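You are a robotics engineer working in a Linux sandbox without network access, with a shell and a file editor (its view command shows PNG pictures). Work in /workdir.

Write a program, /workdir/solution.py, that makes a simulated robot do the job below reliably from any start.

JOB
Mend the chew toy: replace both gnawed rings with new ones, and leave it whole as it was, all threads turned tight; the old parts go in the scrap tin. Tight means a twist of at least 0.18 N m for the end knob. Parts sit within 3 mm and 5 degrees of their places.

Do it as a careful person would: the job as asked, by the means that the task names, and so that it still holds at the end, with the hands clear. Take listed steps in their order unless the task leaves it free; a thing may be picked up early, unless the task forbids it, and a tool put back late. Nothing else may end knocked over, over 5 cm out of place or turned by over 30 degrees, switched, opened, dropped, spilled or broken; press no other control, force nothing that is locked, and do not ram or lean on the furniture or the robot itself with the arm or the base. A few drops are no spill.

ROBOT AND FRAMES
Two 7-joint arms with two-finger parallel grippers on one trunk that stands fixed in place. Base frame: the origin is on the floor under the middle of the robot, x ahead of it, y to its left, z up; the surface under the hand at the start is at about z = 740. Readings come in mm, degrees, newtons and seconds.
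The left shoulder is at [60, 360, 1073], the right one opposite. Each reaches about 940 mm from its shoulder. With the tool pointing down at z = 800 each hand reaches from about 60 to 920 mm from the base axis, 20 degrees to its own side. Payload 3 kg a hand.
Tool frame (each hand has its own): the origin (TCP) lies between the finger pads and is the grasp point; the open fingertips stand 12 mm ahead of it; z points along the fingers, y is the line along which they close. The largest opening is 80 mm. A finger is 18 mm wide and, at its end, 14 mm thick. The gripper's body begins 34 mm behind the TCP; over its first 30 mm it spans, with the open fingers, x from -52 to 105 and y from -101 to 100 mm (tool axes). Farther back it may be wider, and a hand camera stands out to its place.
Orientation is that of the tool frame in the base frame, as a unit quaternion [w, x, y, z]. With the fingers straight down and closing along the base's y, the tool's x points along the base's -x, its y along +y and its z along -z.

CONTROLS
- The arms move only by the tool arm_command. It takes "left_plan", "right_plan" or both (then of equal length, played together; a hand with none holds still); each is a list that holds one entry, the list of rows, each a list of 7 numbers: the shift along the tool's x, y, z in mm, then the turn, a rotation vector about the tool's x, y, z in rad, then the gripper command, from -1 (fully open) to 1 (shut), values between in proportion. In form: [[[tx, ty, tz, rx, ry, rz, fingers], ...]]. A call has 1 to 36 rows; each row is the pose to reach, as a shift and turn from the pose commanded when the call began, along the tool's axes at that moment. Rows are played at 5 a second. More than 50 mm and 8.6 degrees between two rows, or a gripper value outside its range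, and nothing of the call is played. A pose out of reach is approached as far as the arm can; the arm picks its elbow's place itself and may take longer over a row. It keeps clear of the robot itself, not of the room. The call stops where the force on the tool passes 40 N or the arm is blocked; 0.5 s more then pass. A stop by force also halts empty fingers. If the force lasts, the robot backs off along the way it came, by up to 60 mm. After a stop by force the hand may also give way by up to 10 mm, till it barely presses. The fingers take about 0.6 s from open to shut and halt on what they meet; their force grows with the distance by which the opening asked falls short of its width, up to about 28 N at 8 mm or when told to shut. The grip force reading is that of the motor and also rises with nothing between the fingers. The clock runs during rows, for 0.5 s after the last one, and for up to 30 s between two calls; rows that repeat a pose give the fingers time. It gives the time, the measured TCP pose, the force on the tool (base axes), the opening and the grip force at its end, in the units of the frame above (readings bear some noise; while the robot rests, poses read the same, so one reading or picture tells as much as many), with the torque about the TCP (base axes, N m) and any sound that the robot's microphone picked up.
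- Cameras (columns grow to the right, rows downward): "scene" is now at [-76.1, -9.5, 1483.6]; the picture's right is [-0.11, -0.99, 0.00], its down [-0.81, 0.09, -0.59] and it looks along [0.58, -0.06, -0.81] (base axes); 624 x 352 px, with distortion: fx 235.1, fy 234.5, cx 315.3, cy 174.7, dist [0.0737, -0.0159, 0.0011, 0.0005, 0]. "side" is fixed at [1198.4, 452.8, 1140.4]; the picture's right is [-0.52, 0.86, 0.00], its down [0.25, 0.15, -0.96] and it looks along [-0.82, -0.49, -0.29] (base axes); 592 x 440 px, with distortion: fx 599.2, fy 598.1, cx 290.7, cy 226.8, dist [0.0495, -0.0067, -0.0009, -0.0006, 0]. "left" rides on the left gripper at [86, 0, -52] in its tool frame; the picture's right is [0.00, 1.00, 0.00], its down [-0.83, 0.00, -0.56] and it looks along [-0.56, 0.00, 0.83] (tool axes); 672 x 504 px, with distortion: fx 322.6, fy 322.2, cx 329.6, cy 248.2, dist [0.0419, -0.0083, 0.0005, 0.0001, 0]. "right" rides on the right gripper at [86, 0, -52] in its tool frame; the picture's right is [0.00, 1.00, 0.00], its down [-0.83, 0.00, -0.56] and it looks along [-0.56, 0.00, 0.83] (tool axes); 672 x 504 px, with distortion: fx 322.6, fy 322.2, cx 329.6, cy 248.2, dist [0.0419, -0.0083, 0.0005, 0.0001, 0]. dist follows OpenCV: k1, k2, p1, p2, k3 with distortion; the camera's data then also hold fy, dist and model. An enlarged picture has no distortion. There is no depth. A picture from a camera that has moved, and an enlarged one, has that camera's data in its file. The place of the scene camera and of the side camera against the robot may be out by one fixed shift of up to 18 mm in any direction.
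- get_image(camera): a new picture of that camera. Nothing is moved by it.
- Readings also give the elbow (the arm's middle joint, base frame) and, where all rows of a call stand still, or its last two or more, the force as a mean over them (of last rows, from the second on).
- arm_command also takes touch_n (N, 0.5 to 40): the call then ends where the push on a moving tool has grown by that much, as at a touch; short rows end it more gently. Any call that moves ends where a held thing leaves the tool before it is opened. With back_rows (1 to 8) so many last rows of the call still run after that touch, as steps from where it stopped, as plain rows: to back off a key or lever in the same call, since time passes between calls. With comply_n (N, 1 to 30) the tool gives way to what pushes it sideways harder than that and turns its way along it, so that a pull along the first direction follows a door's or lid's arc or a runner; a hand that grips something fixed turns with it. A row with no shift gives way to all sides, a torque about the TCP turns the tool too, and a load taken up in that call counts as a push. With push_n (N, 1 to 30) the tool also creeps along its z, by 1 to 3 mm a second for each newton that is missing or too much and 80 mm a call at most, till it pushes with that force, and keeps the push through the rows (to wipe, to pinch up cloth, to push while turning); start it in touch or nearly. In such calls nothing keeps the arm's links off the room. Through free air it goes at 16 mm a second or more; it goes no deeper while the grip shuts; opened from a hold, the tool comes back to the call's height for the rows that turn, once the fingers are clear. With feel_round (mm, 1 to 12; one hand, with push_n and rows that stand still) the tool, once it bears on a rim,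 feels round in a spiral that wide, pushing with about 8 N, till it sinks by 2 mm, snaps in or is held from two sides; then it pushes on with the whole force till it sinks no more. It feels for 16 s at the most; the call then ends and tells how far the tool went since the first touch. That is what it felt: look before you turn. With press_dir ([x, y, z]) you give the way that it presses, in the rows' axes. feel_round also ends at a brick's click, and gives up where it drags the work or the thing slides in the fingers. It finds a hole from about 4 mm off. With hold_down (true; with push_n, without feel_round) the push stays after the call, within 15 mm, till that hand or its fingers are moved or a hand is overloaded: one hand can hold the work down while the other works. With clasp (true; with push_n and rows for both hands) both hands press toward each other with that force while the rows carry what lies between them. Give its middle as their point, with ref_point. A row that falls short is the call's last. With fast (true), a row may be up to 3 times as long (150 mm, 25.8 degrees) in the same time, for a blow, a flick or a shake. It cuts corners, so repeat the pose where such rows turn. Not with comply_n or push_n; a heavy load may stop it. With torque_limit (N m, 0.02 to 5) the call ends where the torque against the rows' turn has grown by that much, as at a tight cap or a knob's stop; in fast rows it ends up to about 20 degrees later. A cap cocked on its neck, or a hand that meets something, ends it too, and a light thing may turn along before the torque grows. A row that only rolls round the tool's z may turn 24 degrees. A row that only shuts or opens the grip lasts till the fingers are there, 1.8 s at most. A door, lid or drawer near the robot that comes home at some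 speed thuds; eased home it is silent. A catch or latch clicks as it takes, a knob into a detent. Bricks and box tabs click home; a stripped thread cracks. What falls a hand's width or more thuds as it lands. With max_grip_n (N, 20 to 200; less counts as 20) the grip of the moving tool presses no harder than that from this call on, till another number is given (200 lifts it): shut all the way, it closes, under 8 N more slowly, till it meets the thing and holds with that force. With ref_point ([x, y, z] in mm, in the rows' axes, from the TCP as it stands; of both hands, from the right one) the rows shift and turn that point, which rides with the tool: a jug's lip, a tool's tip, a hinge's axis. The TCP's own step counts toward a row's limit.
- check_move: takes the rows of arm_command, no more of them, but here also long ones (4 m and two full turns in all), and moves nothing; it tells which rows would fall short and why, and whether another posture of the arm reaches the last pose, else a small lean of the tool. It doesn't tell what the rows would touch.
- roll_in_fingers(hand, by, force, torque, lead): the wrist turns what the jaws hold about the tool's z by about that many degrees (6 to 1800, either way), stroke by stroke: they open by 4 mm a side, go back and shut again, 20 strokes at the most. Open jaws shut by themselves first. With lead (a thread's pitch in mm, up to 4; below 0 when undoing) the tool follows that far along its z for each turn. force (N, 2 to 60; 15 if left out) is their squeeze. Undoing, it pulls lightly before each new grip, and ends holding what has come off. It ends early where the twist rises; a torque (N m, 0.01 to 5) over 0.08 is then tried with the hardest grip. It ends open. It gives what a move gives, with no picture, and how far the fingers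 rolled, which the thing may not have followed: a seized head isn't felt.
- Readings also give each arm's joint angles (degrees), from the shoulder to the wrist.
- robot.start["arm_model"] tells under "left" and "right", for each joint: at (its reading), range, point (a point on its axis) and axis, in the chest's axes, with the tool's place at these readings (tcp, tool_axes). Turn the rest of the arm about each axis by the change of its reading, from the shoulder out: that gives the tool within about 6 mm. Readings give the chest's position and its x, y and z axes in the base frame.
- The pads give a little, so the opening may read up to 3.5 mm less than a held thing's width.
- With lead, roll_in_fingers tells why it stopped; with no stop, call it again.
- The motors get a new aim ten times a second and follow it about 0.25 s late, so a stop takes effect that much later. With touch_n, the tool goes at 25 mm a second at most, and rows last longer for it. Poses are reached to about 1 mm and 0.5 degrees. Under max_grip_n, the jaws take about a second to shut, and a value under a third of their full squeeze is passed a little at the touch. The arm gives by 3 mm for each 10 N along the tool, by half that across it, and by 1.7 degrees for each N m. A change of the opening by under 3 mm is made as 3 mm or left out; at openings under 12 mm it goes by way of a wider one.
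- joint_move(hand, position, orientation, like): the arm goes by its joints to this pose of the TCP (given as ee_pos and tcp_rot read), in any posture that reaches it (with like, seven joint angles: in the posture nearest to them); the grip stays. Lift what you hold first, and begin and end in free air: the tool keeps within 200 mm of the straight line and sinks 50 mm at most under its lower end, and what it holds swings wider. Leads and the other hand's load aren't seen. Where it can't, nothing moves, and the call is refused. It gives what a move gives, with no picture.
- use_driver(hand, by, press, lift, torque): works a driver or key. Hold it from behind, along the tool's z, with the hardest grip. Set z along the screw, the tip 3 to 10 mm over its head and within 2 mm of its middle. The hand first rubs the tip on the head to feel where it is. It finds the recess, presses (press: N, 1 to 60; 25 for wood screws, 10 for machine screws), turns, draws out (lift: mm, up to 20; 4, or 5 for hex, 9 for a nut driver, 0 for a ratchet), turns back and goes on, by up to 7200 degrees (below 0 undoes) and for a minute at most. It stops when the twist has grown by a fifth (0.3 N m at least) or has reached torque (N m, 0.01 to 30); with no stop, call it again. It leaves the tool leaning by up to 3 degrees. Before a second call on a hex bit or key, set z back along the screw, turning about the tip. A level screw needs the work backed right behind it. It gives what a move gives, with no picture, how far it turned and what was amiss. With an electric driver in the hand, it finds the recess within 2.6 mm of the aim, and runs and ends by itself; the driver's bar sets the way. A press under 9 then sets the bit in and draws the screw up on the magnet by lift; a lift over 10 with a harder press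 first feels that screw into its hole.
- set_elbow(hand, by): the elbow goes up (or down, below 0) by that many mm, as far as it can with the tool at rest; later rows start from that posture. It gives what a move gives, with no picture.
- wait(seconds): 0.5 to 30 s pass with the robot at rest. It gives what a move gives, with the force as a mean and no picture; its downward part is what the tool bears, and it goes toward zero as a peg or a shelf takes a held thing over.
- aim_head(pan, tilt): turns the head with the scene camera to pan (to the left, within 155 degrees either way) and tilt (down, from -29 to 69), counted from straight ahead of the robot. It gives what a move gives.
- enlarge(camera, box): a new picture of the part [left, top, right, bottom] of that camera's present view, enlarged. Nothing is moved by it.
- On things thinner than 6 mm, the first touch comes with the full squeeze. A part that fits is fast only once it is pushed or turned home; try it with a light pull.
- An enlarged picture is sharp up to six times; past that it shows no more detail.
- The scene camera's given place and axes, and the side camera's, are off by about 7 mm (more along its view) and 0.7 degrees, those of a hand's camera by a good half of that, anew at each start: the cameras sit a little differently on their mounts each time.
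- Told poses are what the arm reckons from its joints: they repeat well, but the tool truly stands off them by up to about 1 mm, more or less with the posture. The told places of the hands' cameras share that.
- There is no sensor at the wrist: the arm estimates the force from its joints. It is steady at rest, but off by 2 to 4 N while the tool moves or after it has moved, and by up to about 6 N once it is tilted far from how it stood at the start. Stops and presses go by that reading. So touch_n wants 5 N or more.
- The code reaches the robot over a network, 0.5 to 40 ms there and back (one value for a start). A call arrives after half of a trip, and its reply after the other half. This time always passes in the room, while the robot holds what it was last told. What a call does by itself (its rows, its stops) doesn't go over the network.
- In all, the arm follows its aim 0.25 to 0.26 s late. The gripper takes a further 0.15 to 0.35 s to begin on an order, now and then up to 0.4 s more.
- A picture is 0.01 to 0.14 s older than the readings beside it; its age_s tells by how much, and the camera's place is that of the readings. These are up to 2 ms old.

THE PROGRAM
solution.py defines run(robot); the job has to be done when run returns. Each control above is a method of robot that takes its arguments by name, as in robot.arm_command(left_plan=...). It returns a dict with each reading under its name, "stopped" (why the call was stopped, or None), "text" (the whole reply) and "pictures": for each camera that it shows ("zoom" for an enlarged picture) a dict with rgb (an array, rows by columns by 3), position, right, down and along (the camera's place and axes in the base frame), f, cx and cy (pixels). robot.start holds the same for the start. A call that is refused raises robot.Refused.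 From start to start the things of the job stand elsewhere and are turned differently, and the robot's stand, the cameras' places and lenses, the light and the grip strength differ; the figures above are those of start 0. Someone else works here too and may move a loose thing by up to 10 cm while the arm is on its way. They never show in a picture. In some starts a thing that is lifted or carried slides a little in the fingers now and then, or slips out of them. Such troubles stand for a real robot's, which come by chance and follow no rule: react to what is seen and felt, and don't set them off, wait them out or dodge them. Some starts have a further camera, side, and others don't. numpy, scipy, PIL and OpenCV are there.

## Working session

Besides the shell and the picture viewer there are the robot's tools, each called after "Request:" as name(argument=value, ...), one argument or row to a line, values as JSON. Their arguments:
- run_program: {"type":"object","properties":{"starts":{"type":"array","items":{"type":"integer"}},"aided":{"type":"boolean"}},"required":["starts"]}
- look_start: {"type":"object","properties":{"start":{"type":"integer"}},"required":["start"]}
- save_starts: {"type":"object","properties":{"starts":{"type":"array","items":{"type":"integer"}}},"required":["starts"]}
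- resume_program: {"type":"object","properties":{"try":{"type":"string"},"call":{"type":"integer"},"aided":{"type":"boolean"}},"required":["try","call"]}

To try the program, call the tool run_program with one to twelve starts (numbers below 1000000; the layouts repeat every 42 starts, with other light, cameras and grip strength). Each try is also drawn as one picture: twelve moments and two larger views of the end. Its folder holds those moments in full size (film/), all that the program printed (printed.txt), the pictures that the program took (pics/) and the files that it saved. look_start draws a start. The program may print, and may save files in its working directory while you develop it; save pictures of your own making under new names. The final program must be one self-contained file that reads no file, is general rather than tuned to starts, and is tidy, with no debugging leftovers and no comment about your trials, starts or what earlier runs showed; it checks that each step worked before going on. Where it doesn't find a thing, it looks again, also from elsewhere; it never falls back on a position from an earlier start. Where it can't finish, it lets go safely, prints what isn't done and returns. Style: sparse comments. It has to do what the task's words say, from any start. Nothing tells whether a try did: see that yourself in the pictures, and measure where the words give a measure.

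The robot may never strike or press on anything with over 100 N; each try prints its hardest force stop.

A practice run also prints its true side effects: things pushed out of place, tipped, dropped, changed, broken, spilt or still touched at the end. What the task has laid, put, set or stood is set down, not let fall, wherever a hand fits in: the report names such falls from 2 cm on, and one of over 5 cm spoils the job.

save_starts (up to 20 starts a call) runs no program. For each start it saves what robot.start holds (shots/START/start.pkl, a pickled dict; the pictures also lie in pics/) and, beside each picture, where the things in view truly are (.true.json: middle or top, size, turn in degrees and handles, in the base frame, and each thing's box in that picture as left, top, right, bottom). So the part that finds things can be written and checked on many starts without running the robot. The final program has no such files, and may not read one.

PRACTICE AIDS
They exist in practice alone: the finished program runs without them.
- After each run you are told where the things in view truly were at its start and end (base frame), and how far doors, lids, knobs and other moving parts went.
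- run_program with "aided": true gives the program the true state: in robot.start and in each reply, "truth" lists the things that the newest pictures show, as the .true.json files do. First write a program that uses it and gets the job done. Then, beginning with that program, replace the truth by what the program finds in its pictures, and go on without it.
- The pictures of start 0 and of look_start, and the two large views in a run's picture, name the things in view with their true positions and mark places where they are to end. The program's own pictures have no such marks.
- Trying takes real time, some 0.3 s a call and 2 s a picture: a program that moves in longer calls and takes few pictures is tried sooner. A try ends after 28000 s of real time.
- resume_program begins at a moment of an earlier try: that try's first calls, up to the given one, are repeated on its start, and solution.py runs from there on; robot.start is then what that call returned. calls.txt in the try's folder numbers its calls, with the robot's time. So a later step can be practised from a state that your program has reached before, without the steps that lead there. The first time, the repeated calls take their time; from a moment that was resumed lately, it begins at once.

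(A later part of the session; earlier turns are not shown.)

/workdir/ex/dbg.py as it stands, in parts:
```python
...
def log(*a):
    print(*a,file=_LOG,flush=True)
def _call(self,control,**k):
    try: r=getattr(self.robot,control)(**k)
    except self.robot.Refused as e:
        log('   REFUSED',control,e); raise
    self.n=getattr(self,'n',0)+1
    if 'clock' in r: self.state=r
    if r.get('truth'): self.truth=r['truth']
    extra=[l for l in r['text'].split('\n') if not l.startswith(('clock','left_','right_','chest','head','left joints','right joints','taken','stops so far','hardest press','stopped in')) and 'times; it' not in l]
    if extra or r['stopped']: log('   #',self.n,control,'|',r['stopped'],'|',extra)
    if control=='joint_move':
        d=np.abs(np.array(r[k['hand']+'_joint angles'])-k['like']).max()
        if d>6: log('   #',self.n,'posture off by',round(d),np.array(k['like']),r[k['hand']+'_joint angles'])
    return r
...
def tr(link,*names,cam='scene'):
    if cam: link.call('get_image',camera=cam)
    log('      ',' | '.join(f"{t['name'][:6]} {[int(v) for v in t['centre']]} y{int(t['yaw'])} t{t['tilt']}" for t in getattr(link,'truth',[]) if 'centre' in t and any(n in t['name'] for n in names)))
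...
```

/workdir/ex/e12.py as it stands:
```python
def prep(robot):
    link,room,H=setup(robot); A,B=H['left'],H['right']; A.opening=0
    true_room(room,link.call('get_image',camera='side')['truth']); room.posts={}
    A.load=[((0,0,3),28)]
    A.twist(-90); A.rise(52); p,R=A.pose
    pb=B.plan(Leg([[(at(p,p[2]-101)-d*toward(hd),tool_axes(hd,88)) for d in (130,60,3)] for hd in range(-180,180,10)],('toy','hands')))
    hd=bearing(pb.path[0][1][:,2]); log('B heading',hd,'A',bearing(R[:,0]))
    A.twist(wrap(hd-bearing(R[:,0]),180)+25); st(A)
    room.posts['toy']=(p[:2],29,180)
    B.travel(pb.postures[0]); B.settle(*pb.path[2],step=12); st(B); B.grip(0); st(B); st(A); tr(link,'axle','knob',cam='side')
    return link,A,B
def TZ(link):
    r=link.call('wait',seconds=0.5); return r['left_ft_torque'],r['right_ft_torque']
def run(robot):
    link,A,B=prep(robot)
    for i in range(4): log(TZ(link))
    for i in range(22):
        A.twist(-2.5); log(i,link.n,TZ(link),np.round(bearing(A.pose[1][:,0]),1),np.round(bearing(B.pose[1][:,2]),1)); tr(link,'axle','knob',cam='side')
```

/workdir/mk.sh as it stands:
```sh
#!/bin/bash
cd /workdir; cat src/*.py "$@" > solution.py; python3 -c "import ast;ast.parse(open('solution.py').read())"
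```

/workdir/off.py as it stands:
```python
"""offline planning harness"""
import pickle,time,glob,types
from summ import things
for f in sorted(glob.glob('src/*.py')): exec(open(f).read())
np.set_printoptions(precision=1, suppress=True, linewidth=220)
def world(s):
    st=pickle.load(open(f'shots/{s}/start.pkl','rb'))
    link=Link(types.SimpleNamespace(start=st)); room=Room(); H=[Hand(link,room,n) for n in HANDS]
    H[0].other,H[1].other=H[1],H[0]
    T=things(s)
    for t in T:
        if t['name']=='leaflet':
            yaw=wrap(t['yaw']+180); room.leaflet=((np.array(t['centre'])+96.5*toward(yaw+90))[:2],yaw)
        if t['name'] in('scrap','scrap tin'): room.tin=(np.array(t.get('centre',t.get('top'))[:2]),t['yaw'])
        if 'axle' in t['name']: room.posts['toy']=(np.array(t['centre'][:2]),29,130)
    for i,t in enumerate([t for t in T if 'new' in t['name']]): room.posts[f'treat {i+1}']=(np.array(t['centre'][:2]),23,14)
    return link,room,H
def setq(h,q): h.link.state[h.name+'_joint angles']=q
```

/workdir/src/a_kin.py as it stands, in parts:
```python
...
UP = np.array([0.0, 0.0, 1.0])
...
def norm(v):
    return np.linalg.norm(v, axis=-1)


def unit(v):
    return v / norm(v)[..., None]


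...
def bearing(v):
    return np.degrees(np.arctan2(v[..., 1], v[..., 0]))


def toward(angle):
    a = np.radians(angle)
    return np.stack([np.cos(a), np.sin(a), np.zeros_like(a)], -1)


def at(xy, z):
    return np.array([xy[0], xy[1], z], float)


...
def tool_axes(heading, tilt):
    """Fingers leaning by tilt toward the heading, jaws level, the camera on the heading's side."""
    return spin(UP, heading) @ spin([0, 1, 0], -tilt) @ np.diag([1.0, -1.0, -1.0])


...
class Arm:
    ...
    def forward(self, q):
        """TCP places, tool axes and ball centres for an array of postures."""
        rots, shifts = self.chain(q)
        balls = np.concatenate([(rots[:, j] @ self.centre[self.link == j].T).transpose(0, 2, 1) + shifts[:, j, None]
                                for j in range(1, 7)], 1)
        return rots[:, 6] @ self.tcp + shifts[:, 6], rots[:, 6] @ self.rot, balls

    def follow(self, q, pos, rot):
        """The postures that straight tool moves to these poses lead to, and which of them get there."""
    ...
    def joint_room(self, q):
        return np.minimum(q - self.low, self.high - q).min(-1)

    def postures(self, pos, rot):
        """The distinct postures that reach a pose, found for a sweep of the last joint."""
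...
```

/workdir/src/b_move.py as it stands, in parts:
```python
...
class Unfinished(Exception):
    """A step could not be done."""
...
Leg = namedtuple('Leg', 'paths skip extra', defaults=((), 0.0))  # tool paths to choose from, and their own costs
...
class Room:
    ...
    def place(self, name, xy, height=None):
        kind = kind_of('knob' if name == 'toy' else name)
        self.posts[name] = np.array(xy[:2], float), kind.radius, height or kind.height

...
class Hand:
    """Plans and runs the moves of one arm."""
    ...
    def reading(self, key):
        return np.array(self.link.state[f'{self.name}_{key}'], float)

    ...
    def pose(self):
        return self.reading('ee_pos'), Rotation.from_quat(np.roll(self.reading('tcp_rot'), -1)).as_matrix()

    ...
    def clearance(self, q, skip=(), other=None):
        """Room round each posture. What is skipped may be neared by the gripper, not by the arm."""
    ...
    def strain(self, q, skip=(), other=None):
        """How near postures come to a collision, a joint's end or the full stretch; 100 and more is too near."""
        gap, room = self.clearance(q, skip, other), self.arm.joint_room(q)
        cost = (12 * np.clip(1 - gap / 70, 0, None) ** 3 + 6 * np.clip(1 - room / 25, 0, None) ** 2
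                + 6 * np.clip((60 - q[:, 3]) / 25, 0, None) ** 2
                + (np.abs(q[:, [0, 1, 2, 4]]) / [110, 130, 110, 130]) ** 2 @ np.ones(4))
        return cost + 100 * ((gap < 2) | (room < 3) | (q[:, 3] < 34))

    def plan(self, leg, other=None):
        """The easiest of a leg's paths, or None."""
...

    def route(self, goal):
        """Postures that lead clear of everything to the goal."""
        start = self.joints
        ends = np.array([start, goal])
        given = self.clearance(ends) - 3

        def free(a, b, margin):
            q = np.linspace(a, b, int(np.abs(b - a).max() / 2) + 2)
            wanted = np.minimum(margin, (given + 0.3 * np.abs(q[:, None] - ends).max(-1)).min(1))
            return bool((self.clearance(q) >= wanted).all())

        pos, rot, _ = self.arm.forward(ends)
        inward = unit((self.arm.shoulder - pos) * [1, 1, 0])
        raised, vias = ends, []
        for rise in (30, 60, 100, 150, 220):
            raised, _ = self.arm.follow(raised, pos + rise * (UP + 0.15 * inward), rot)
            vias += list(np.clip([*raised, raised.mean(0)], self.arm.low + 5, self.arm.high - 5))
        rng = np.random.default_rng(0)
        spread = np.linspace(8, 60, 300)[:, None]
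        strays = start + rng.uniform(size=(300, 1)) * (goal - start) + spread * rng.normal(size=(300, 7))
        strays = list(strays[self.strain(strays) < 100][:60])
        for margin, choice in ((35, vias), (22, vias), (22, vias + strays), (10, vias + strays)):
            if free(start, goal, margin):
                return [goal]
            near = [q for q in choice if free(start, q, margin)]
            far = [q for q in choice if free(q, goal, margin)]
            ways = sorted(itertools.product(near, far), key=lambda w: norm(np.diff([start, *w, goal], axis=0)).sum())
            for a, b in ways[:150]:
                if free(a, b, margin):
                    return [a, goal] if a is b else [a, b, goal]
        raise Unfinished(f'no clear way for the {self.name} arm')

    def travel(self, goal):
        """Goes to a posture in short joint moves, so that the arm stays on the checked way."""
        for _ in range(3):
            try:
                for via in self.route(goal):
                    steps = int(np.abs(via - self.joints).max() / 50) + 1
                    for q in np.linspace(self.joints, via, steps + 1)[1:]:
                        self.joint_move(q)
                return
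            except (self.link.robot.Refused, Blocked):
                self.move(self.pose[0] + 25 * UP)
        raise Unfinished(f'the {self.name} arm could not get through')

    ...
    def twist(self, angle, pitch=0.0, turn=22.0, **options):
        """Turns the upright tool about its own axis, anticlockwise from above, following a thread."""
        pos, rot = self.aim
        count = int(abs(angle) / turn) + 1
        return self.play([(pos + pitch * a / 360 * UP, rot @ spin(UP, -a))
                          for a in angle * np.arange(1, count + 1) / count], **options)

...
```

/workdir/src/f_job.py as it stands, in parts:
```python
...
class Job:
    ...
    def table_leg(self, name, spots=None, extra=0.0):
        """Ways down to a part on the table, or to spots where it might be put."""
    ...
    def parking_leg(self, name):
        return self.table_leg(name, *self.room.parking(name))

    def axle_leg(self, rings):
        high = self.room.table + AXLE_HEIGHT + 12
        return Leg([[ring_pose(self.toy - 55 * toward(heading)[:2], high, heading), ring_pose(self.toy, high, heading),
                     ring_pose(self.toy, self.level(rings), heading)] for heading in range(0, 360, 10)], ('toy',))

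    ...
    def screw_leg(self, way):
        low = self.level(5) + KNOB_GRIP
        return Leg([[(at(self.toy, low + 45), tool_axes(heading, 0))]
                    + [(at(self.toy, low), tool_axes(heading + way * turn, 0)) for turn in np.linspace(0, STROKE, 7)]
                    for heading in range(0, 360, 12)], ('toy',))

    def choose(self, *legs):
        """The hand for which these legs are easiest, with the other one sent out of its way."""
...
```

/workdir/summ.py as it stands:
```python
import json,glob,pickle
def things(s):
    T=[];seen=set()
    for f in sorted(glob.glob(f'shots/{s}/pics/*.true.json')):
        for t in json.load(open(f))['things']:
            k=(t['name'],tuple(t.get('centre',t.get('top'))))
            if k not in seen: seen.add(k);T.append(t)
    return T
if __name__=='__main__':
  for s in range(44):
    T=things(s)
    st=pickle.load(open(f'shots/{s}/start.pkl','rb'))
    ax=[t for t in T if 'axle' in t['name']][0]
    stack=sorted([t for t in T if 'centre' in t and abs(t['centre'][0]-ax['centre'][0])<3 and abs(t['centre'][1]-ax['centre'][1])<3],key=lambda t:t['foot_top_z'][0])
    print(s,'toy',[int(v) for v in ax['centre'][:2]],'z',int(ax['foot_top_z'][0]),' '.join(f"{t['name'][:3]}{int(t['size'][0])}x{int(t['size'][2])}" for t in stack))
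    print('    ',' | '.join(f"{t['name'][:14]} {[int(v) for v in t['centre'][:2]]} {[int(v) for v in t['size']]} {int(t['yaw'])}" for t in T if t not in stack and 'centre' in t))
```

View /workdir/v/a.jpg

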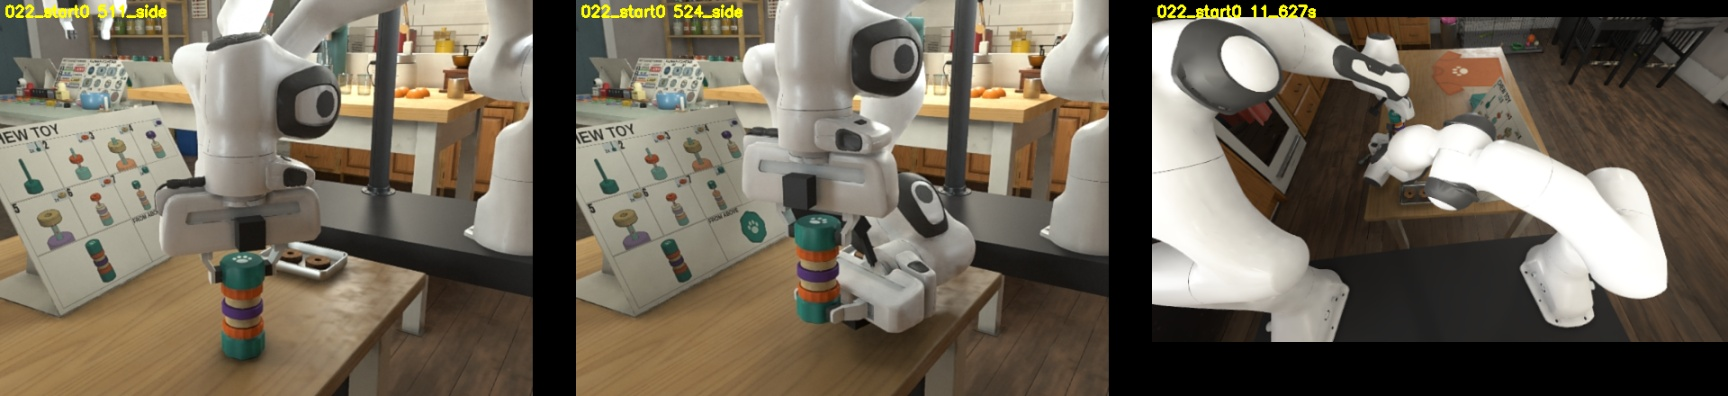

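```bash
cd /workdir && cat > t.py <<'E'
exec(open('off.py').read())
link,room,H=world(0); B=H[1]
L=room.leaflet; room.leaflet=None
rest=B.plan(Leg([[(np.array([380,-450,1150.]),tool_axes(180,0))]])).postures[0]; room.leaflet=L
setq(B,rest); print(rest)
setq(H[0],np.array([12.9,29.4,11,102.7,-7.2,48.6,31.6])); room.posts={}
p=np.array([663.7,107.5,908.7])
pb=B.plan(Leg([[(at(p,p[2]-101)-d*toward(hd),tool_axes(hd,88)) for d in (130,60,3)] for hd in range(-180,180,10)],('toy','hands')))
print(pb.postures)
room.posts['toy']=(p[:2],29,180)
r=B.route(pb.postures[0]); print(r)
q=np.linspace(rest,r[0],20); print(np.c_[q,B.clearance(q),B.arm.forward(q)[0]])
E
python3 t.py
```

```text
[ -5.6 -42.1  -7.9 144.7  -5.4  77.1 -10.3]
[[ 78.5  62.8 -20.4  85.3 -79.6  72.6 -34.8]
 [ 73.2  65.3 -22.9  81.5 -82.4  67.5 -35.4]
 [ 68.3  68.2 -24.6  76.4 -84.   63.5 -36.6]]
[array([ 50.6,  31.8, -11.3, 114.9, -56.4,  70. , -36.5]), array([ 65.4,  51.6, -19.1, 100.1, -69. ,  74.1, -32.8]), array([ 78.5,  62.8, -20.4,  85.3, -79.6,  72.6, -34.8])]
[[  -5.6  -42.1   -7.9  144.7   -5.4   77.1  -10.3  152.   380.  -450.  1150. ]
 [  -2.7  -38.2   -8.1  143.1   -8.1   76.8  -11.7  142.8  395.  -445.2 1141. ]
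 [   0.3  -34.3   -8.2  141.6  -10.8   76.4  -13.1  130.5  410.3 -439.  1131.5]
 [   3.2  -30.4   -8.4  140.   -13.4   76.   -14.4  117.2  425.7 -431.4 1121.3]
 [   6.2  -26.5   -8.6  138.4  -16.1   75.6  -15.8  103.2  441.  -422.3 1110.4]
 [   9.2  -22.6   -8.8  136.9  -18.8   75.3  -17.2   88.3  456.2 -411.8 1098.9]
 [  12.1  -18.7   -8.9  135.3  -21.5   74.9  -18.6   72.7  471.  -399.7 1086.8]
 [  15.1  -14.8   -9.1  133.7  -24.2   74.5  -20.    56.6  485.3 -386.1 1073.9]
 [  18.   -10.9   -9.3  132.2  -26.9   74.1  -21.3   40.4  499.  -371.1 1060.4]
 [  21.    -7.    -9.5  130.6  -29.5   73.7  -22.7   26.4  511.8 -354.6 1046.1]
 [  24.    -3.2   -9.7  129.   -32.2   73.4  -24.1   21.8  523.6 -336.8 1031.1]
 [  26.9    0.7   -9.8  127.4  -34.9   73.   -25.5   19.7  534.2 -317.7 1015.5]
 [  29.9    4.6  -10.   125.9  -37.6   72.6  -26.9   12.6  543.6 -297.5  999. ]
 [  32.8    8.5  -10.2  124.3  -40.3   72.2  -28.2   26.1  551.5 -276.1  981.9]
 [  35.8   12.4  -10.4  122.7  -43.    71.9  -29.6   40.1  557.8 -253.9  964. ]
 [  38.7   16.3  -10.6  121.2  -45.6   71.5  -31.    49.8  562.5 -230.9  945.4]
 [  41.7   20.2  -10.7  119.6  -48.3   71.1  -32.4   56.7  565.3 -207.3  926.1]
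 [  44.7   24.1  -10.9  118.   -51.    70.7  -33.8   52.5  566.2 -183.4  906. ]
 [  47.6   28.   -11.1  116.5  -53.7   70.4  -35.1   32.   565.1 -159.2  885.3]
 [  50.6   31.8  -11.3  114.9  -56.4   70.   -36.5   29.3  562.  -135.2  863.9]]
```

```bash
cd /workdir && python3 - <<'E'
s=open('src/b_move.py').read()
a=s.index("    def route(self, goal):"); b=s.index("    def travel(self, goal):")
s=s[:a]+'''    def route(self, goal):
        """Postures that lead clear of everything to the goal. The margin tapers off toward a tight end."""
        start = self.joints
        raised = np.linspace(start, goal, 4)
        pos, rot, _ = self.arm.forward(raised)
        given = self.clearance(raised[::3]) - 4

        def free(a, b, margin):
            q = np.linspace(a, b, int(np.abs(b - a).max() / 2) + 2)
            away = norm(self.arm.forward(q)[0][:, None] - pos[::3])
            return (self.clearance(q) >= np.minimum(margin, (given + margin * away / 400).min(1))).all()

        inward = unit((self.arm.shoulder - pos) * [1, 1, 0])
        vias = []
        for rise in (30, 70, 120, 190, 280):
            raised, _ = self.arm.follow(raised, pos + rise * (UP + 0.15 * inward), rot)
            vias += list(np.clip(raised, self.arm.low + 5, self.arm.high - 5))
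        rng = np.random.default_rng(0)
        strays = rng.choice(vias, 300) + np.linspace(5, 40, 300)[:, None] * rng.normal(size=(300, 7))
        strays = list(strays[self.strain(strays) < 15][:70])
        for margin, choice in ((45, vias), (45, vias + strays), (32, vias + strays), (22, vias + strays)):
            if free(start, goal, margin):
                return [goal]
            near = [q for q in choice if free(start, q, margin)]
            far = [q for q in choice if free(q, goal, margin)]
            ways = sorted(itertools.product(near, far), key=lambda w: norm(np.diff([start, *w, goal], axis=0)).sum())
            for a, b in ways[:200]:
                if free(a, b, margin):
                    self.dbg = margin, len(choice)
                    return [a, goal] if a is b else [a, b, goal]
        raise Unfinished(f'no clear way for the {self.name} arm')

'''+s[b:]
open('src/b_move.py','w').write(s)
E
cat > t.py <<'E'
exec(open('off.py').read())
import sys
class Eyes:
    def __init__(s,*a): pass
for s in range(int(sys.argv[1]),42,2):
    link,room,H=world(s); job=Job(link.robot); job.room=room; job.hands=H
    if room.tin is None: room.tin=(room.leaflet[0]-190*toward(room.leaflet[1])[:2]+190*toward(room.leaflet[1]+90)[:2],room.leaflet[1])
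    foot,yaw=room.leaflet
    room.bare=np.array([foot+u*toward(yaw)[:2]+v*toward(yaw+90)[:2] for u in range(-180,260,10) for v in range(40,280,10)])
    out=[];t=time.time()
    for h,sg in zip(H,(1,-1)): h.rest=h.plan(Leg([[(np.array([380,sg*450,1150.]),tool_axes(180,0))]])).postures[0]
    def travel(h,q):
        h.dbg=None
        try: r=h.route(q); out.append(f'{len(r)}'+(f'{h.dbg}' if h.dbg and h.dbg!=(45,20) else ''))
        except Unfinished: out.append('FAIL')
        setq(h,q)
    Hand.travel=travel
    for h in H: setq(h,h.rest)
    def do(a,b,name):
        h=job.choose(a(),b())
        if h is None: out.append('NOHAND '+name); return
        out.append(h.name[0]); h.opening=70
        p=h.plan(a()); travel(h,p.postures[0]); room.posts.pop(name,None); h.load=[((0,0,3),27)]; h.opening=50
        if name=='knob': room.place('toy',job.toy,114)
        p2=h.plan(b()); travel(h,p2.postures[0]); h.load=[]; out.append(f'c{p.cost:.0f},{p2.cost:.0f}'); return p2
    p=do(lambda:job.screw_leg(1),lambda:job.parking_leg('knob'),'knob'); room.place('knob',p.path[1][0])
    for i,n in zip((4,3,2,1),('nub 2','gnawed 2','spacer','gnawed 1')):
        p=do(lambda:job.axle_leg(i),job.tin_leg if i%2 else lambda:job.parking_leg(n),n)
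        if i%2==0: room.place(n,p.path[1][0])
        else: job.tin_ends.pop(p.index//24)
    for i,n in zip((1,2,3,4),('treat 1','spacer','treat 2','nub 2')): do(lambda:job.table_leg(n),lambda:job.axle_leg(i),n)
    do(lambda:job.table_leg('knob'),lambda:job.screw_leg(-1),'knob')
    print(s,' '.join(out),round(time.time()-t),flush=True)
E
export OMP_NUM_THREADS=1; (timeout 560 python3 t.py 0 > v/o0.txt 2>&1 &  timeout 560 python3 t.py 1 > v/o1.txt 2>&1; wait); cat v/o0.txt v/o1.txt
```

```text
0 r 1 3 c2,4 r 3 2 c1,5 r 1 2 c1,1 r 3 2 c1,10 r 3 2 c1,2 r 2 2 c5,2 r 3 2 c2,1 r 1 1 c3,1 r 2 1 c1,1 r 3 2 c2,3 24
2 r 1 2 c2,3 r 3 2 c1,6 r 3 3 c1,1 r 3 3 c1,11 r 1 1 c1,1 1 l 1 1 c4,1 l 2 1 c1,1 NOHAND treat 2 1 r 2 2 c5,1 r 3 2 c2,3 21
4 r 1 2 c2,3 r 3 2 c1,4 r 2 2 c1,1 r 2 3 c1,8 r 2 2 c1,2 r 3 1 c3,1 r 3 2 c5,1 r 3 1 c2,1 r 3 1 c2,1 r 2 2 c2,3 26
6 l 1 3 c2,5 l 2 3 c1,7 l 2 1 c1,1 l 1 2 c1,10 l 1 1 c1,1 l 2 1 c3,2 l 2 2 c4,1 l 3 1 c2,1 l 3 2 c4,1 l 3 3 c2,1 17
8 r 1 2 c2,4 r 2 3 c1,7 r 1 1 c1,1 r 3 2 c1,9 r 1 2 c1,1 r 3 1 c8,2 r 3 2 c3,1 r 3 2 c3,1 r 3 2 c3,1 r 2 2 c1,2 22
10 l 1 3 c2,3 l 3 2 c2,4 l 2 1 c1,1 l 1 1 c1,7 l 1 1 c1,1 l 2 1 c13,2 l 1 1 c4,1 l 3 3 c3,1 l 3 3 c2,1 l 2 2 c3,2 22
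12 r 2 2 c2,3 r 2 1 c2,5 r 1 1 c1,1 r 1 1 c2,6 r 1 1 c2,1 r 1 1 c2,2 r 1 1 c1,1 r 2 2 c15,3 r 1 1 c1,1 r 3 2 c2,3 21
14 l 1 3 c3,4 l 2 1 c1,6 l 1 3 c1,3 l 3 2 c1,8 l 2 3 c2,5 l 3 1 c2,1 l 2 1 c3,2 l 3 2 c12,1 l 3 1 c2,1 l 2 2 c1,2 22
16 l 1 3 c3,4 l 3 2 c1,8 l 1 1 c1,1 l 2 2 c1,9 l 3 2 c2,1 1 r 2 2 c5,2 r 3 2 c2,1 r 2 1 c4,1 r 2 2 c1,1 1 l 1 2 c3,2 20
18 l 1 2 c2,4 l 2 2 c2,7 l 1 2 c1,1 l 2 1 c1,5 l 1 3 c1,1 l 2 3 c4,3 l 1 1 c1,1 l 1 1 c4,0 l 2 1 c0,1 l 2 2 c1,1 19
20 r 1 3 c2,4 r 3 1 c1,7 r 1 3 c1,1 r 3 1 c1,10 r 2 2 c1,1 r 3 1 c4,1 r 3 1 c6,1 r 3 1 c4,1 r 2 2 c2,1 r 2 2 c1,1 22
22 r 1 2 c2,3 r 3 2 c1,9 r 2 2 c1,1 r 3 2 c1,13 r 2 1 c1,1 r 3 1 c5,1 r 2 2 c5,1 r 2 1 c3,1 r 3 3 c3,1 r 3 3 c2,3 20
24 l 1 3 c2,4 l 3 3 c2,4 l 3 2 c1,1 l 3 2 c1,6 l 3 2 c1,1 1 r 1 1 c5,2 r 3 1 c3,1 r 3 1 c3,1 r 2 1 c1,1 1 l 1 2 c3,2 20
26 r 1 2 c2,3 r 3 1 c1,3 r 1 3 c0,2 r 3 2 c1,7 r 2 2 c1,2 r 2 3 c4,2 r 2 2 c5,1 r 2 3 c4,1 r 3 1 c2,0 r 3 3 c2,3 19
28 l 1 2 c2,3 l 3 2 c2,6 l 1 3 c0,1 l 3 2 c1,7 l 1 3 c1,1 l 2 2 c4,1 l 2 1 c2,1 l 1 2 c3,2 l 2 1 c2,0 l 2 3 c2,2 22
30 r 2 2 c1,4 r 2 1 c1,7 r 2 3 c2,1 r 3 1 c1,7 r 2 3 c1,2 2 l 1 1 c3,2 l 2 1 c3,1 l 2 1 c6,0 l 1 1 c1,1 l 2 2 c1,1 20
32 l 1 2 c2,3 l 2 3 c2,3 l 2 3 c0,2 l 1 3 c1,5 l 3 2 c1,2 l 2 1 c2,2 l 3 2 c1,1 l 2 2 c3,1 l 3 1 c1,0 l 3 2 c2,1 22
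34 r 1 2 c2,3 r 3 1 c1,4 r 3 3 c0,1 1 l 1 1 c2,3 l 1 2 c1,1 l 3 1 c4,2 l 1 1 c1,1 l 3 2 c12,1 2 r 2 1 c3,0 r 3 2 c2,3 21
36 l 1 3 c2,3 l 3 3 c2,4 l 3 3 c1,1 l 3 2 c1,7 l 1 3 c1,1 NOHAND treat 1 l 3 2 c3,1 l 3 2 c8,1 l 3 2 c2,1 l 2 2 c3,2 21
38 r 1 2 c2,3 r 2 3 c1,5 r 3 2 c0,1 r 3 2 c1,9 r 3 3 c1,1 r 3 1 c6,2 r 2(45, 90) 2 c6,1 1 l 1 1 c2,0 l 3 1 c7,1 1 r 1 2 c2,2 19
40 r 2 2 c2,5 r 2 2 c2,7 r 2 1 c1,1 r 1 2 c1,9 r 1 1 c2,1 r 3 3 c9,3 r 1 2 c2,1 r 1 1 c4,1 r 2 2 c1,1 r 3 2 c3,3 21
1 r 1 2 c2,6 r 3 3 c1,7 r 1 2 c1,2 r 3 3 c1,8 r 3 3 c1,2 r 3 1 c3,2 r 3 2 c2,1 r 3 1 c3,1 r 3 1 c1,1 r 3 2 c1,2 25
3 r 1 3 c2,4 r 2 1 c1,4 r 2 3 c1,1 r 2 2 c1,10 r 3 1 c1,1 r 2 1 c6,2 r 3 2 c6,1 r 2 3 c5,1 r 3 1 c3,1 r 2 3 c1,3 23
5 l 1 2 c2,3 l 2 3 c2,4 l 3 3 c1,1 l 3 2 c1,5 l 2 3 c1,1 l 3 2 c2,2 l 3 2 c4,1 l 2 2 c3,2 l 3 2 c2,1 l 2 2 c1,1 25
7 l 1 2 c2,4 l 2 3 c2,9 l 3 2 c1,1 l 3 3 c1,9 l 3 2 c1,1 l 1 3 c5,2 l 3 2 c4,1 l 3 2 c4,1 l 3 2 c3,1 l 3 2 c1,1 18
9 l 1 2 c2,4 l 3 3 c2,6 l 1 3 c1,1 l 2 1 c1,7 l 2 3 c1,1 l 3 1 c7,1 l 1 1 c2,1 1 r 2 2 c7,3 r 3 1 c3,1 r 2 3 c1,2 21
11 r 1 2 c2,3 r 3 2 c1,7 r 2(45, 90) 3 c1,1 r 2 1 c1,7 r 1 1 c1,1 r 2 1 c4,2 r 1 1 c2,1 r 1 1 c6,2 r 2 2 c3,1 r 2 2 c2,3 19
13 l 1 2 c3,4 l 2 3 c1,4 l 2 3 c1,1 l 3 2 c1,6 l 2 2 c1,1 l 2 2 c4,1 l 2 2 c1,1 l 3 1 c10,1 l 3 1 c2,1 l 3 2 c1,1 20
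15 r 1 2 c2,4 r 2 2 c1,5 r 2 2 c1,2 r 2 1 c1,11 r 2 3 c1,1 1 l 1 2 c2,2 l 3 1 c5,1 l 3 1 c1,0 l 2(45, 90) 2 c2,0 l 1 2 c1,1 23
17 r 1 2 c2,3 r 3 3 c2,7 r 1 1 c1,1 1 l 1 1 c2,3 l 1 2 c1,1 l 2 2 c5,1 l 1 1 c1,1 l 3 2 c1,1 l 2 2 c1,1 l 2 2 c1,1 20
19 l 1 2 c2,6 l 2 3 c2,7 l 2 1 c1,1 l 2 1 c1,8 l 1 1 c1,1 l 3 2 c3,1 l 3 2 c2,1 l 3 1 c3,1 l 3 2 c5,1 l 2 2 c1,2 18
21 l 1 2 c2,3 l 3 3 c2,6 l 3 3 c1,1 l 3 2 c1,8 l 2 2 c1,2 l 2 1 c3,1 l 3 2 c1,1 l 1 1 c1,1 l 1 1 c0,1 l 3 2 c1,1 20
23 l 1 2 c2,4 l 2 2 c2,6 l 1 3 c0,2 l 2 3 c1,8 l 2 2 c1,2 l 2 2 c7,2 l 2 1 c4,1 l 2 2 c4,1 l 1 1 c1,0 l 3 2 c1,1 20
25 r 1 2 c2,4 r 3 1 c1,5 r 2 1 c1,1 r 2 2 c1,7 r 1 2 c1,1 r 2(45, 90) 3 c5,2 r 1 2 c1,1 r 3 1 c3,1 r 3 2 c3,1 r 3 2 c2,2 21
27 r 1 2 c2,4 r 2 2 c1,9 r 2 1 c1,1 r 1 3 c1,14 r 2 3 c1,2 r 3 2 c7,2 r 2 1 c2,1 r 2 1 c2,0 r 3 2 c7,1 r 3 2 c1,2 20
29 l 1 2 c2,3 l 3 2 c2,6 l 1 3 c1,1 l 2 2 c1,7 l 3 2 c1,1 l 3 3 c5,2 l 2 1 c2,1 l 1 1 c2,0 l 2 1 c1,1 l 2 2 c2,2 22
31 l 1 2 c2,5 l 2 1 c2,6 l 1 1 c1,1 l 1 2 c1,8 l 1 1 c1,2 l 2 1 c6,2 l 1 2 c2,1 l 2 1 c4,1 l 1 1 c1,1 l 2 2 c1,1 21
33 r 1 2 c2,3 r 3 2 c1,6 r 3 3 c0,2 r 3 3(45, 90) c1,9 r 2(45, 90) 1 c1,1 r 3 1 c2,1 r 3(45, 90) 2 c3,1 r 3 1 c2,1 r 3 2 c2,0 r 3 2 c2,3 25
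35 r 1 2 c1,3 r 3 2 c1,5 r 1 2 c1,1 r 3 2 c1,9 r 1 3 c1,1 r 3 1 c5,2 r 2 3 c3,0 r 2 1 c2,1 r 3 2 c1,1 r 3 2 c2,3 25
37 l 1 2 c2,3 l 2 3 c2,6 l 1 3 c1,1 l 3 1 c1,6 l 2 2 c1,2 2 r 2 3 c3,2 1 l 1 1 c2,1 l 2 2 c5,1 l 2 1 c2,1 l 1 2 c2,1 23
39 r 1 2 c2,3 2 l 1 1 c1,3 l 2 3 c0,1 l 3 1 c1,5 l 2 3 c1,1 l 3 1 c5,2 l 1 1 c1,1 l 3 2 c3,1 l 3 1 c1,0 l 3 2 c2,1 23
41 r 1 2 c2,4 r 3 2 c2,8 r 1 2 c1,1 r 1 1 c1,10 r 2 1 c1,1 r 1 1 c4,2 r 1 1 c2,1 r 1 1 c3,1 r 2 1 c2,1 r 1 2 c1,2 17
```

```bash
cd /workdir && cp t.py ex/t_routes.py && cat > t.py <<'E'
exec(open('off.py').read())
for s,n in ((2,'treat 2'),(36,'treat 1'),(12,'treat 2')):
    link,room,H=world(s)
    for h,sg in zip(H,(1,-1)): h.rest=h.plan(Leg([[(np.array([380,sg*450,1150.]),tool_axes(180,0))]])).postures[0]
    for h in H: setq(h,h.rest); h.opening=64
    xy=room.posts[n][0]
    for h in H:
        for tilt in (0,15,25,32,40,48,54):
            best=(-99,)
            for hd in range(0,360,5):
                q=h.arm.postures(at(xy,756),tool_axes(hd,tilt))
                if len(q)==0: continue
                for lim in (34,):
                    ok=(q[:,3]>=28)&(h.arm.joint_room(q)>3)
                    if not ok.any(): continue
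                    c=h.clearance(q[ok],(n,'table')); i=c.argmax()
                    if c[i]>best[0]: best=(round(c[i],1),hd,q[ok][i])
            print(s,h.name,tilt,best)
E
OMP_NUM_THREADS=1 python3 t.py
```

```text
2 left 0 (-99,)
2 left 15 (-99,)
2 left 25 (-99,)
2 left 32 (-99,)
2 left 40 (-99,)
2 left 48 (-99,)
2 left 54 (-99,)
2 right 0 (-99,)
2 right 15 (-99,)
2 right 25 (-99,)
2 right 32 (np.float64(-15.4), 20, array([  36. ,   88.7,  -42.1,   40.3,   62.5,   31.8, -202.8]))
2 right 40 (np.float64(-15.4), 15, array([  13. ,   80.2,    7.4,   50.2,  -28.4,   10.8, -157.3]))
2 right 48 (np.float64(-3.5), 35, array([-139.7,  -89.8,  131.9,   45.7,  111.5,   29.3,  107.3]))
2 right 54 (np.float64(-1.9), 35, array([-139.3,  -89.8,  132.4,   46.3,  124.7,   27.8,   95.4]))
36 left 0 (np.float64(35.3), 70, array([-22.4,  95.5,  81.4,  82.2, -94.3,  80.8, -49.5]))
36 left 15 (np.float64(40.2), 65, array([-133.7,  -55.5,  160. ,   85.9,    2.3,   42.9,  -82.4]))
36 left 25 (np.float64(34.8), 70, array([-130.9,  -58.4,  158. ,   81.3,   -7.1,   49.7,  -69.1]))
36 left 32 (np.float64(26.0), 80, array([-159.5,  -63.6, -159.2,   68.7,  -50.7,   73.6,  -41.8]))
36 left 40 (np.float64(6.4), 50, array([-129.2,  -56.5,  159.4,   87.8,  -35.2,   42.5,  -63.5]))
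36 left 48 (np.float64(1.3), 20, array([-130.6,  -52.7,  157.8,   97. ,  -77.3,   23.1,  -49.5]))
36 left 54 (np.float64(0.3), 15, array([-130.1,  -52.9,  158. ,   97.1,  -94. ,   25.3,  -36.9]))
36 right 0 (np.float64(35.3), 70, array([ 70.6,  83.3, -65.2,  69.2,  74.1,  69.6, 115.7]))
36 right 15 (np.float64(40.1), 65, array([-123.1,  -61.3,  148.7,   82.9,   57.8,   39.2,  112.9]))
36 right 25 (np.float64(34.7), 70, array([-123.9,  -60.1,  149.8,   85.6,   75. ,   37.3,   92.6]))
36 right 32 (np.float64(25.9), 80, array([-126.8,  -59.9,  150.7,   85.1,   83.5,   43.5,   75.1]))
36 right 40 (np.float64(10.2), 130, array([-144.3,  -73.4,  156.7,   52.8,   62.4,   80.5,   50.6]))
36 right 48 (np.float64(1.3), 20, array([-133.9,  -59.8,  160.8,   76.9, -146.8,    1. ,  -10.3]))
36 right 54 (np.float64(0.2), 15, array([-132. ,  -57.6,  160.7,   83.6, -138.5,   11.5,  -14.5]))
12 left 0 (-99,)
12 left 15 (-99,)
12 left 25 (-99,)
12 left 32 (-99,)
12 left 40 (-99,)
12 left 48 (-99,)
12 left 54 (-99,)
12 right 0 (np.float64(5.4), 175, array([-153.7,  -81.3,  150.7,   36.7,   31.7,   66.8,   12.8]))
12 right 15 (np.float64(38.7), 80, array([ 35.7,  80.8, -48.4,  51.2,  70.5,  65.1,  89.1]))
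12 right 25 (np.float64(24.7), 60, array([-137.3,  -78.2,  129.3,   65.1,   88.1,   56.2,   94.7]))
12 right 32 (np.float64(19.8), 50, array([ 29.2,  65.6, -20.5,  71.7,  71.7,  33. ,  96.1]))
12 right 40 (np.float64(0.2), 55, array([11.9, 63.1,  3.9, 73.5, 62.9, 25. , 83.5]))
12 right 48 (np.float64(5.8), 10, array([ 23. ,  74.2,  -3.5,  48.6, 146.4, -12.2,  43.6]))
12 right 54 (np.float64(-1.1), 10, array([ 35.4,  72.3, -24.3,  59.8, 160.9,   1. ,  47.8]))
```

```bash
cd /workdir
python3 - <<'E'
s=open('ex/e12.py').read()
s=s[:s.index("def run(")]+'''def run(robot):
    link,A,B=prep(robot)
    log(TZ(link))
    for d,n in ((0.7,8),(-0.7,14),(0.7,12)):
        for i in range(n):
            A.twist(d); t=A.reading('ft_torque')[2]; log(d,link.n,t,B.reading('ft_torque')[2],np.round(bearing(A.pose[1][:,0]),1),np.round(bearing(B.pose[1][:,2]),1))
            if t>0.5: break
        tr(link,'axle','knob',cam='side')
'''
open('ex/e12.py','w').write(s)
E
sed -i 's/if d>6: log/if d>2.5: log/' ex/dbg.py; ./mk.sh ex/dbg.py ex/e12.py
```

```text
(no output)
```

Request:
resume_program(
  try="021_start0",
  call=461,
  aided=true,
)

```text
start 0: the program crashed; ended at 568 s after 4 calls; force stops 0; side effects: ct end is still touched; picture: runs/023_start0/film.png
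truly, at the start (base frame, mm): chew toy axle middle [664.0, 107.0, 797.0], turned -165.0 degrees; nub ring middle [664.0, 107.0, 777.0], turned -165.0 degrees; new treat ring middle [554.0, -93.0, 747.0], turned -56.0 degrees; spacer ring middle [664.0, 107.0, 805.0], turned -165.0 degrees; new treat ring middle [761.0, 0.0, 747.0], turned -151.0 degrees; nub ring middle [664.0, 107.0, 833.0], turned -165.0 degrees; end knob middle [664.0, 107.0, 855.0], turned -165.0 degrees; gnawed ring middle [664.0, 107.0, 791.0], turned -165.0 degrees; gnawed ring middle [664.0, 107.0, 819.0], turned -165.0 degrees; scrap top [374.0, 48.0, 744.0], turned 177.0 degrees; leaflet middle [524.0, -276.0, 873.0], turned -178.0 degrees; folded teal t-shirt middle [879.0, -362.0, 771.0], turned -1.0 degrees; folded teal t-shirt middle [876.0, -364.0, 750.0], turned -4.0 degrees; scrap tin middle [374.0, 48.0, 751.0], turned 177.0 degrees
truly, at the end (base frame, mm): chew toy axle middle [663.0, 108.0, 849.0], turned -55.0 degrees; nub ring middle [662.0, 108.0, 829.0], turned -55.0 degrees; new treat ring middle [663.0, 108.0, 843.0], turned 54.0 degrees; spacer ring middle [663.0, 107.0, 857.0], turned -65.0 degrees; new treat ring middle [663.0, 108.0, 871.0], turned -30.0 degrees; nub ring middle [663.0, 108.0, 885.0], turned 133.0 degrees; end knob middle [663.0, 108.0, 907.0], turned 81.0 degrees; gnawed ring middle [375.0, 79.0, 751.0], turned -118.0 degrees; gnawed ring middle [372.0, 21.0, 751.0], turned -123.0 degrees; scrap top [374.0, 48.0, 744.0], turned 177.0 degrees; scrap tin middle [374.0, 48.0, 751.0], turned 177.0 degrees; leaflet middle [524.0, -276.0, 873.0], turned -178.0 degrees
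Traceback (most recent call last):
  File "solution.py", line 881, in run
    link,A,B=prep(robot)
             ~~~~^^^^^^^
  File "solution.py", line 876, in prep
    B.travel(pb.postures[0]); B.settle(*pb.path[2],step=12); st(B); B.grip(0); st(B); st(A); tr(link,'axle','knob',cam='side')
    ~~~~~~~~^^^^^^^^^^^^^^^^
  File "solution.py", line 405, in travel
    for via in self.route(goal):
               ~~~~~~~~~~^^^^^^
  File "solution.py", line 399, in route
    raise Unfinished(f'no clear way for the {self.name} arm')
<run_path>.Unfinished: no clear way for the right arm
```

```bash
cd /workdir; cut -c1-220 runs/023*/log.txt
```

```text
B heading -20.0 A 137.9085568050522
 # 4 t 567.8 p [663.9 108.4 908.7] aim [663.7 108.1 908.9] F [-2.4 -2.7  0. ] w 56.4 gf 28.2 j [ 13.2  29.2  10.5 102.9  -6.9  48.4  31.9]
```

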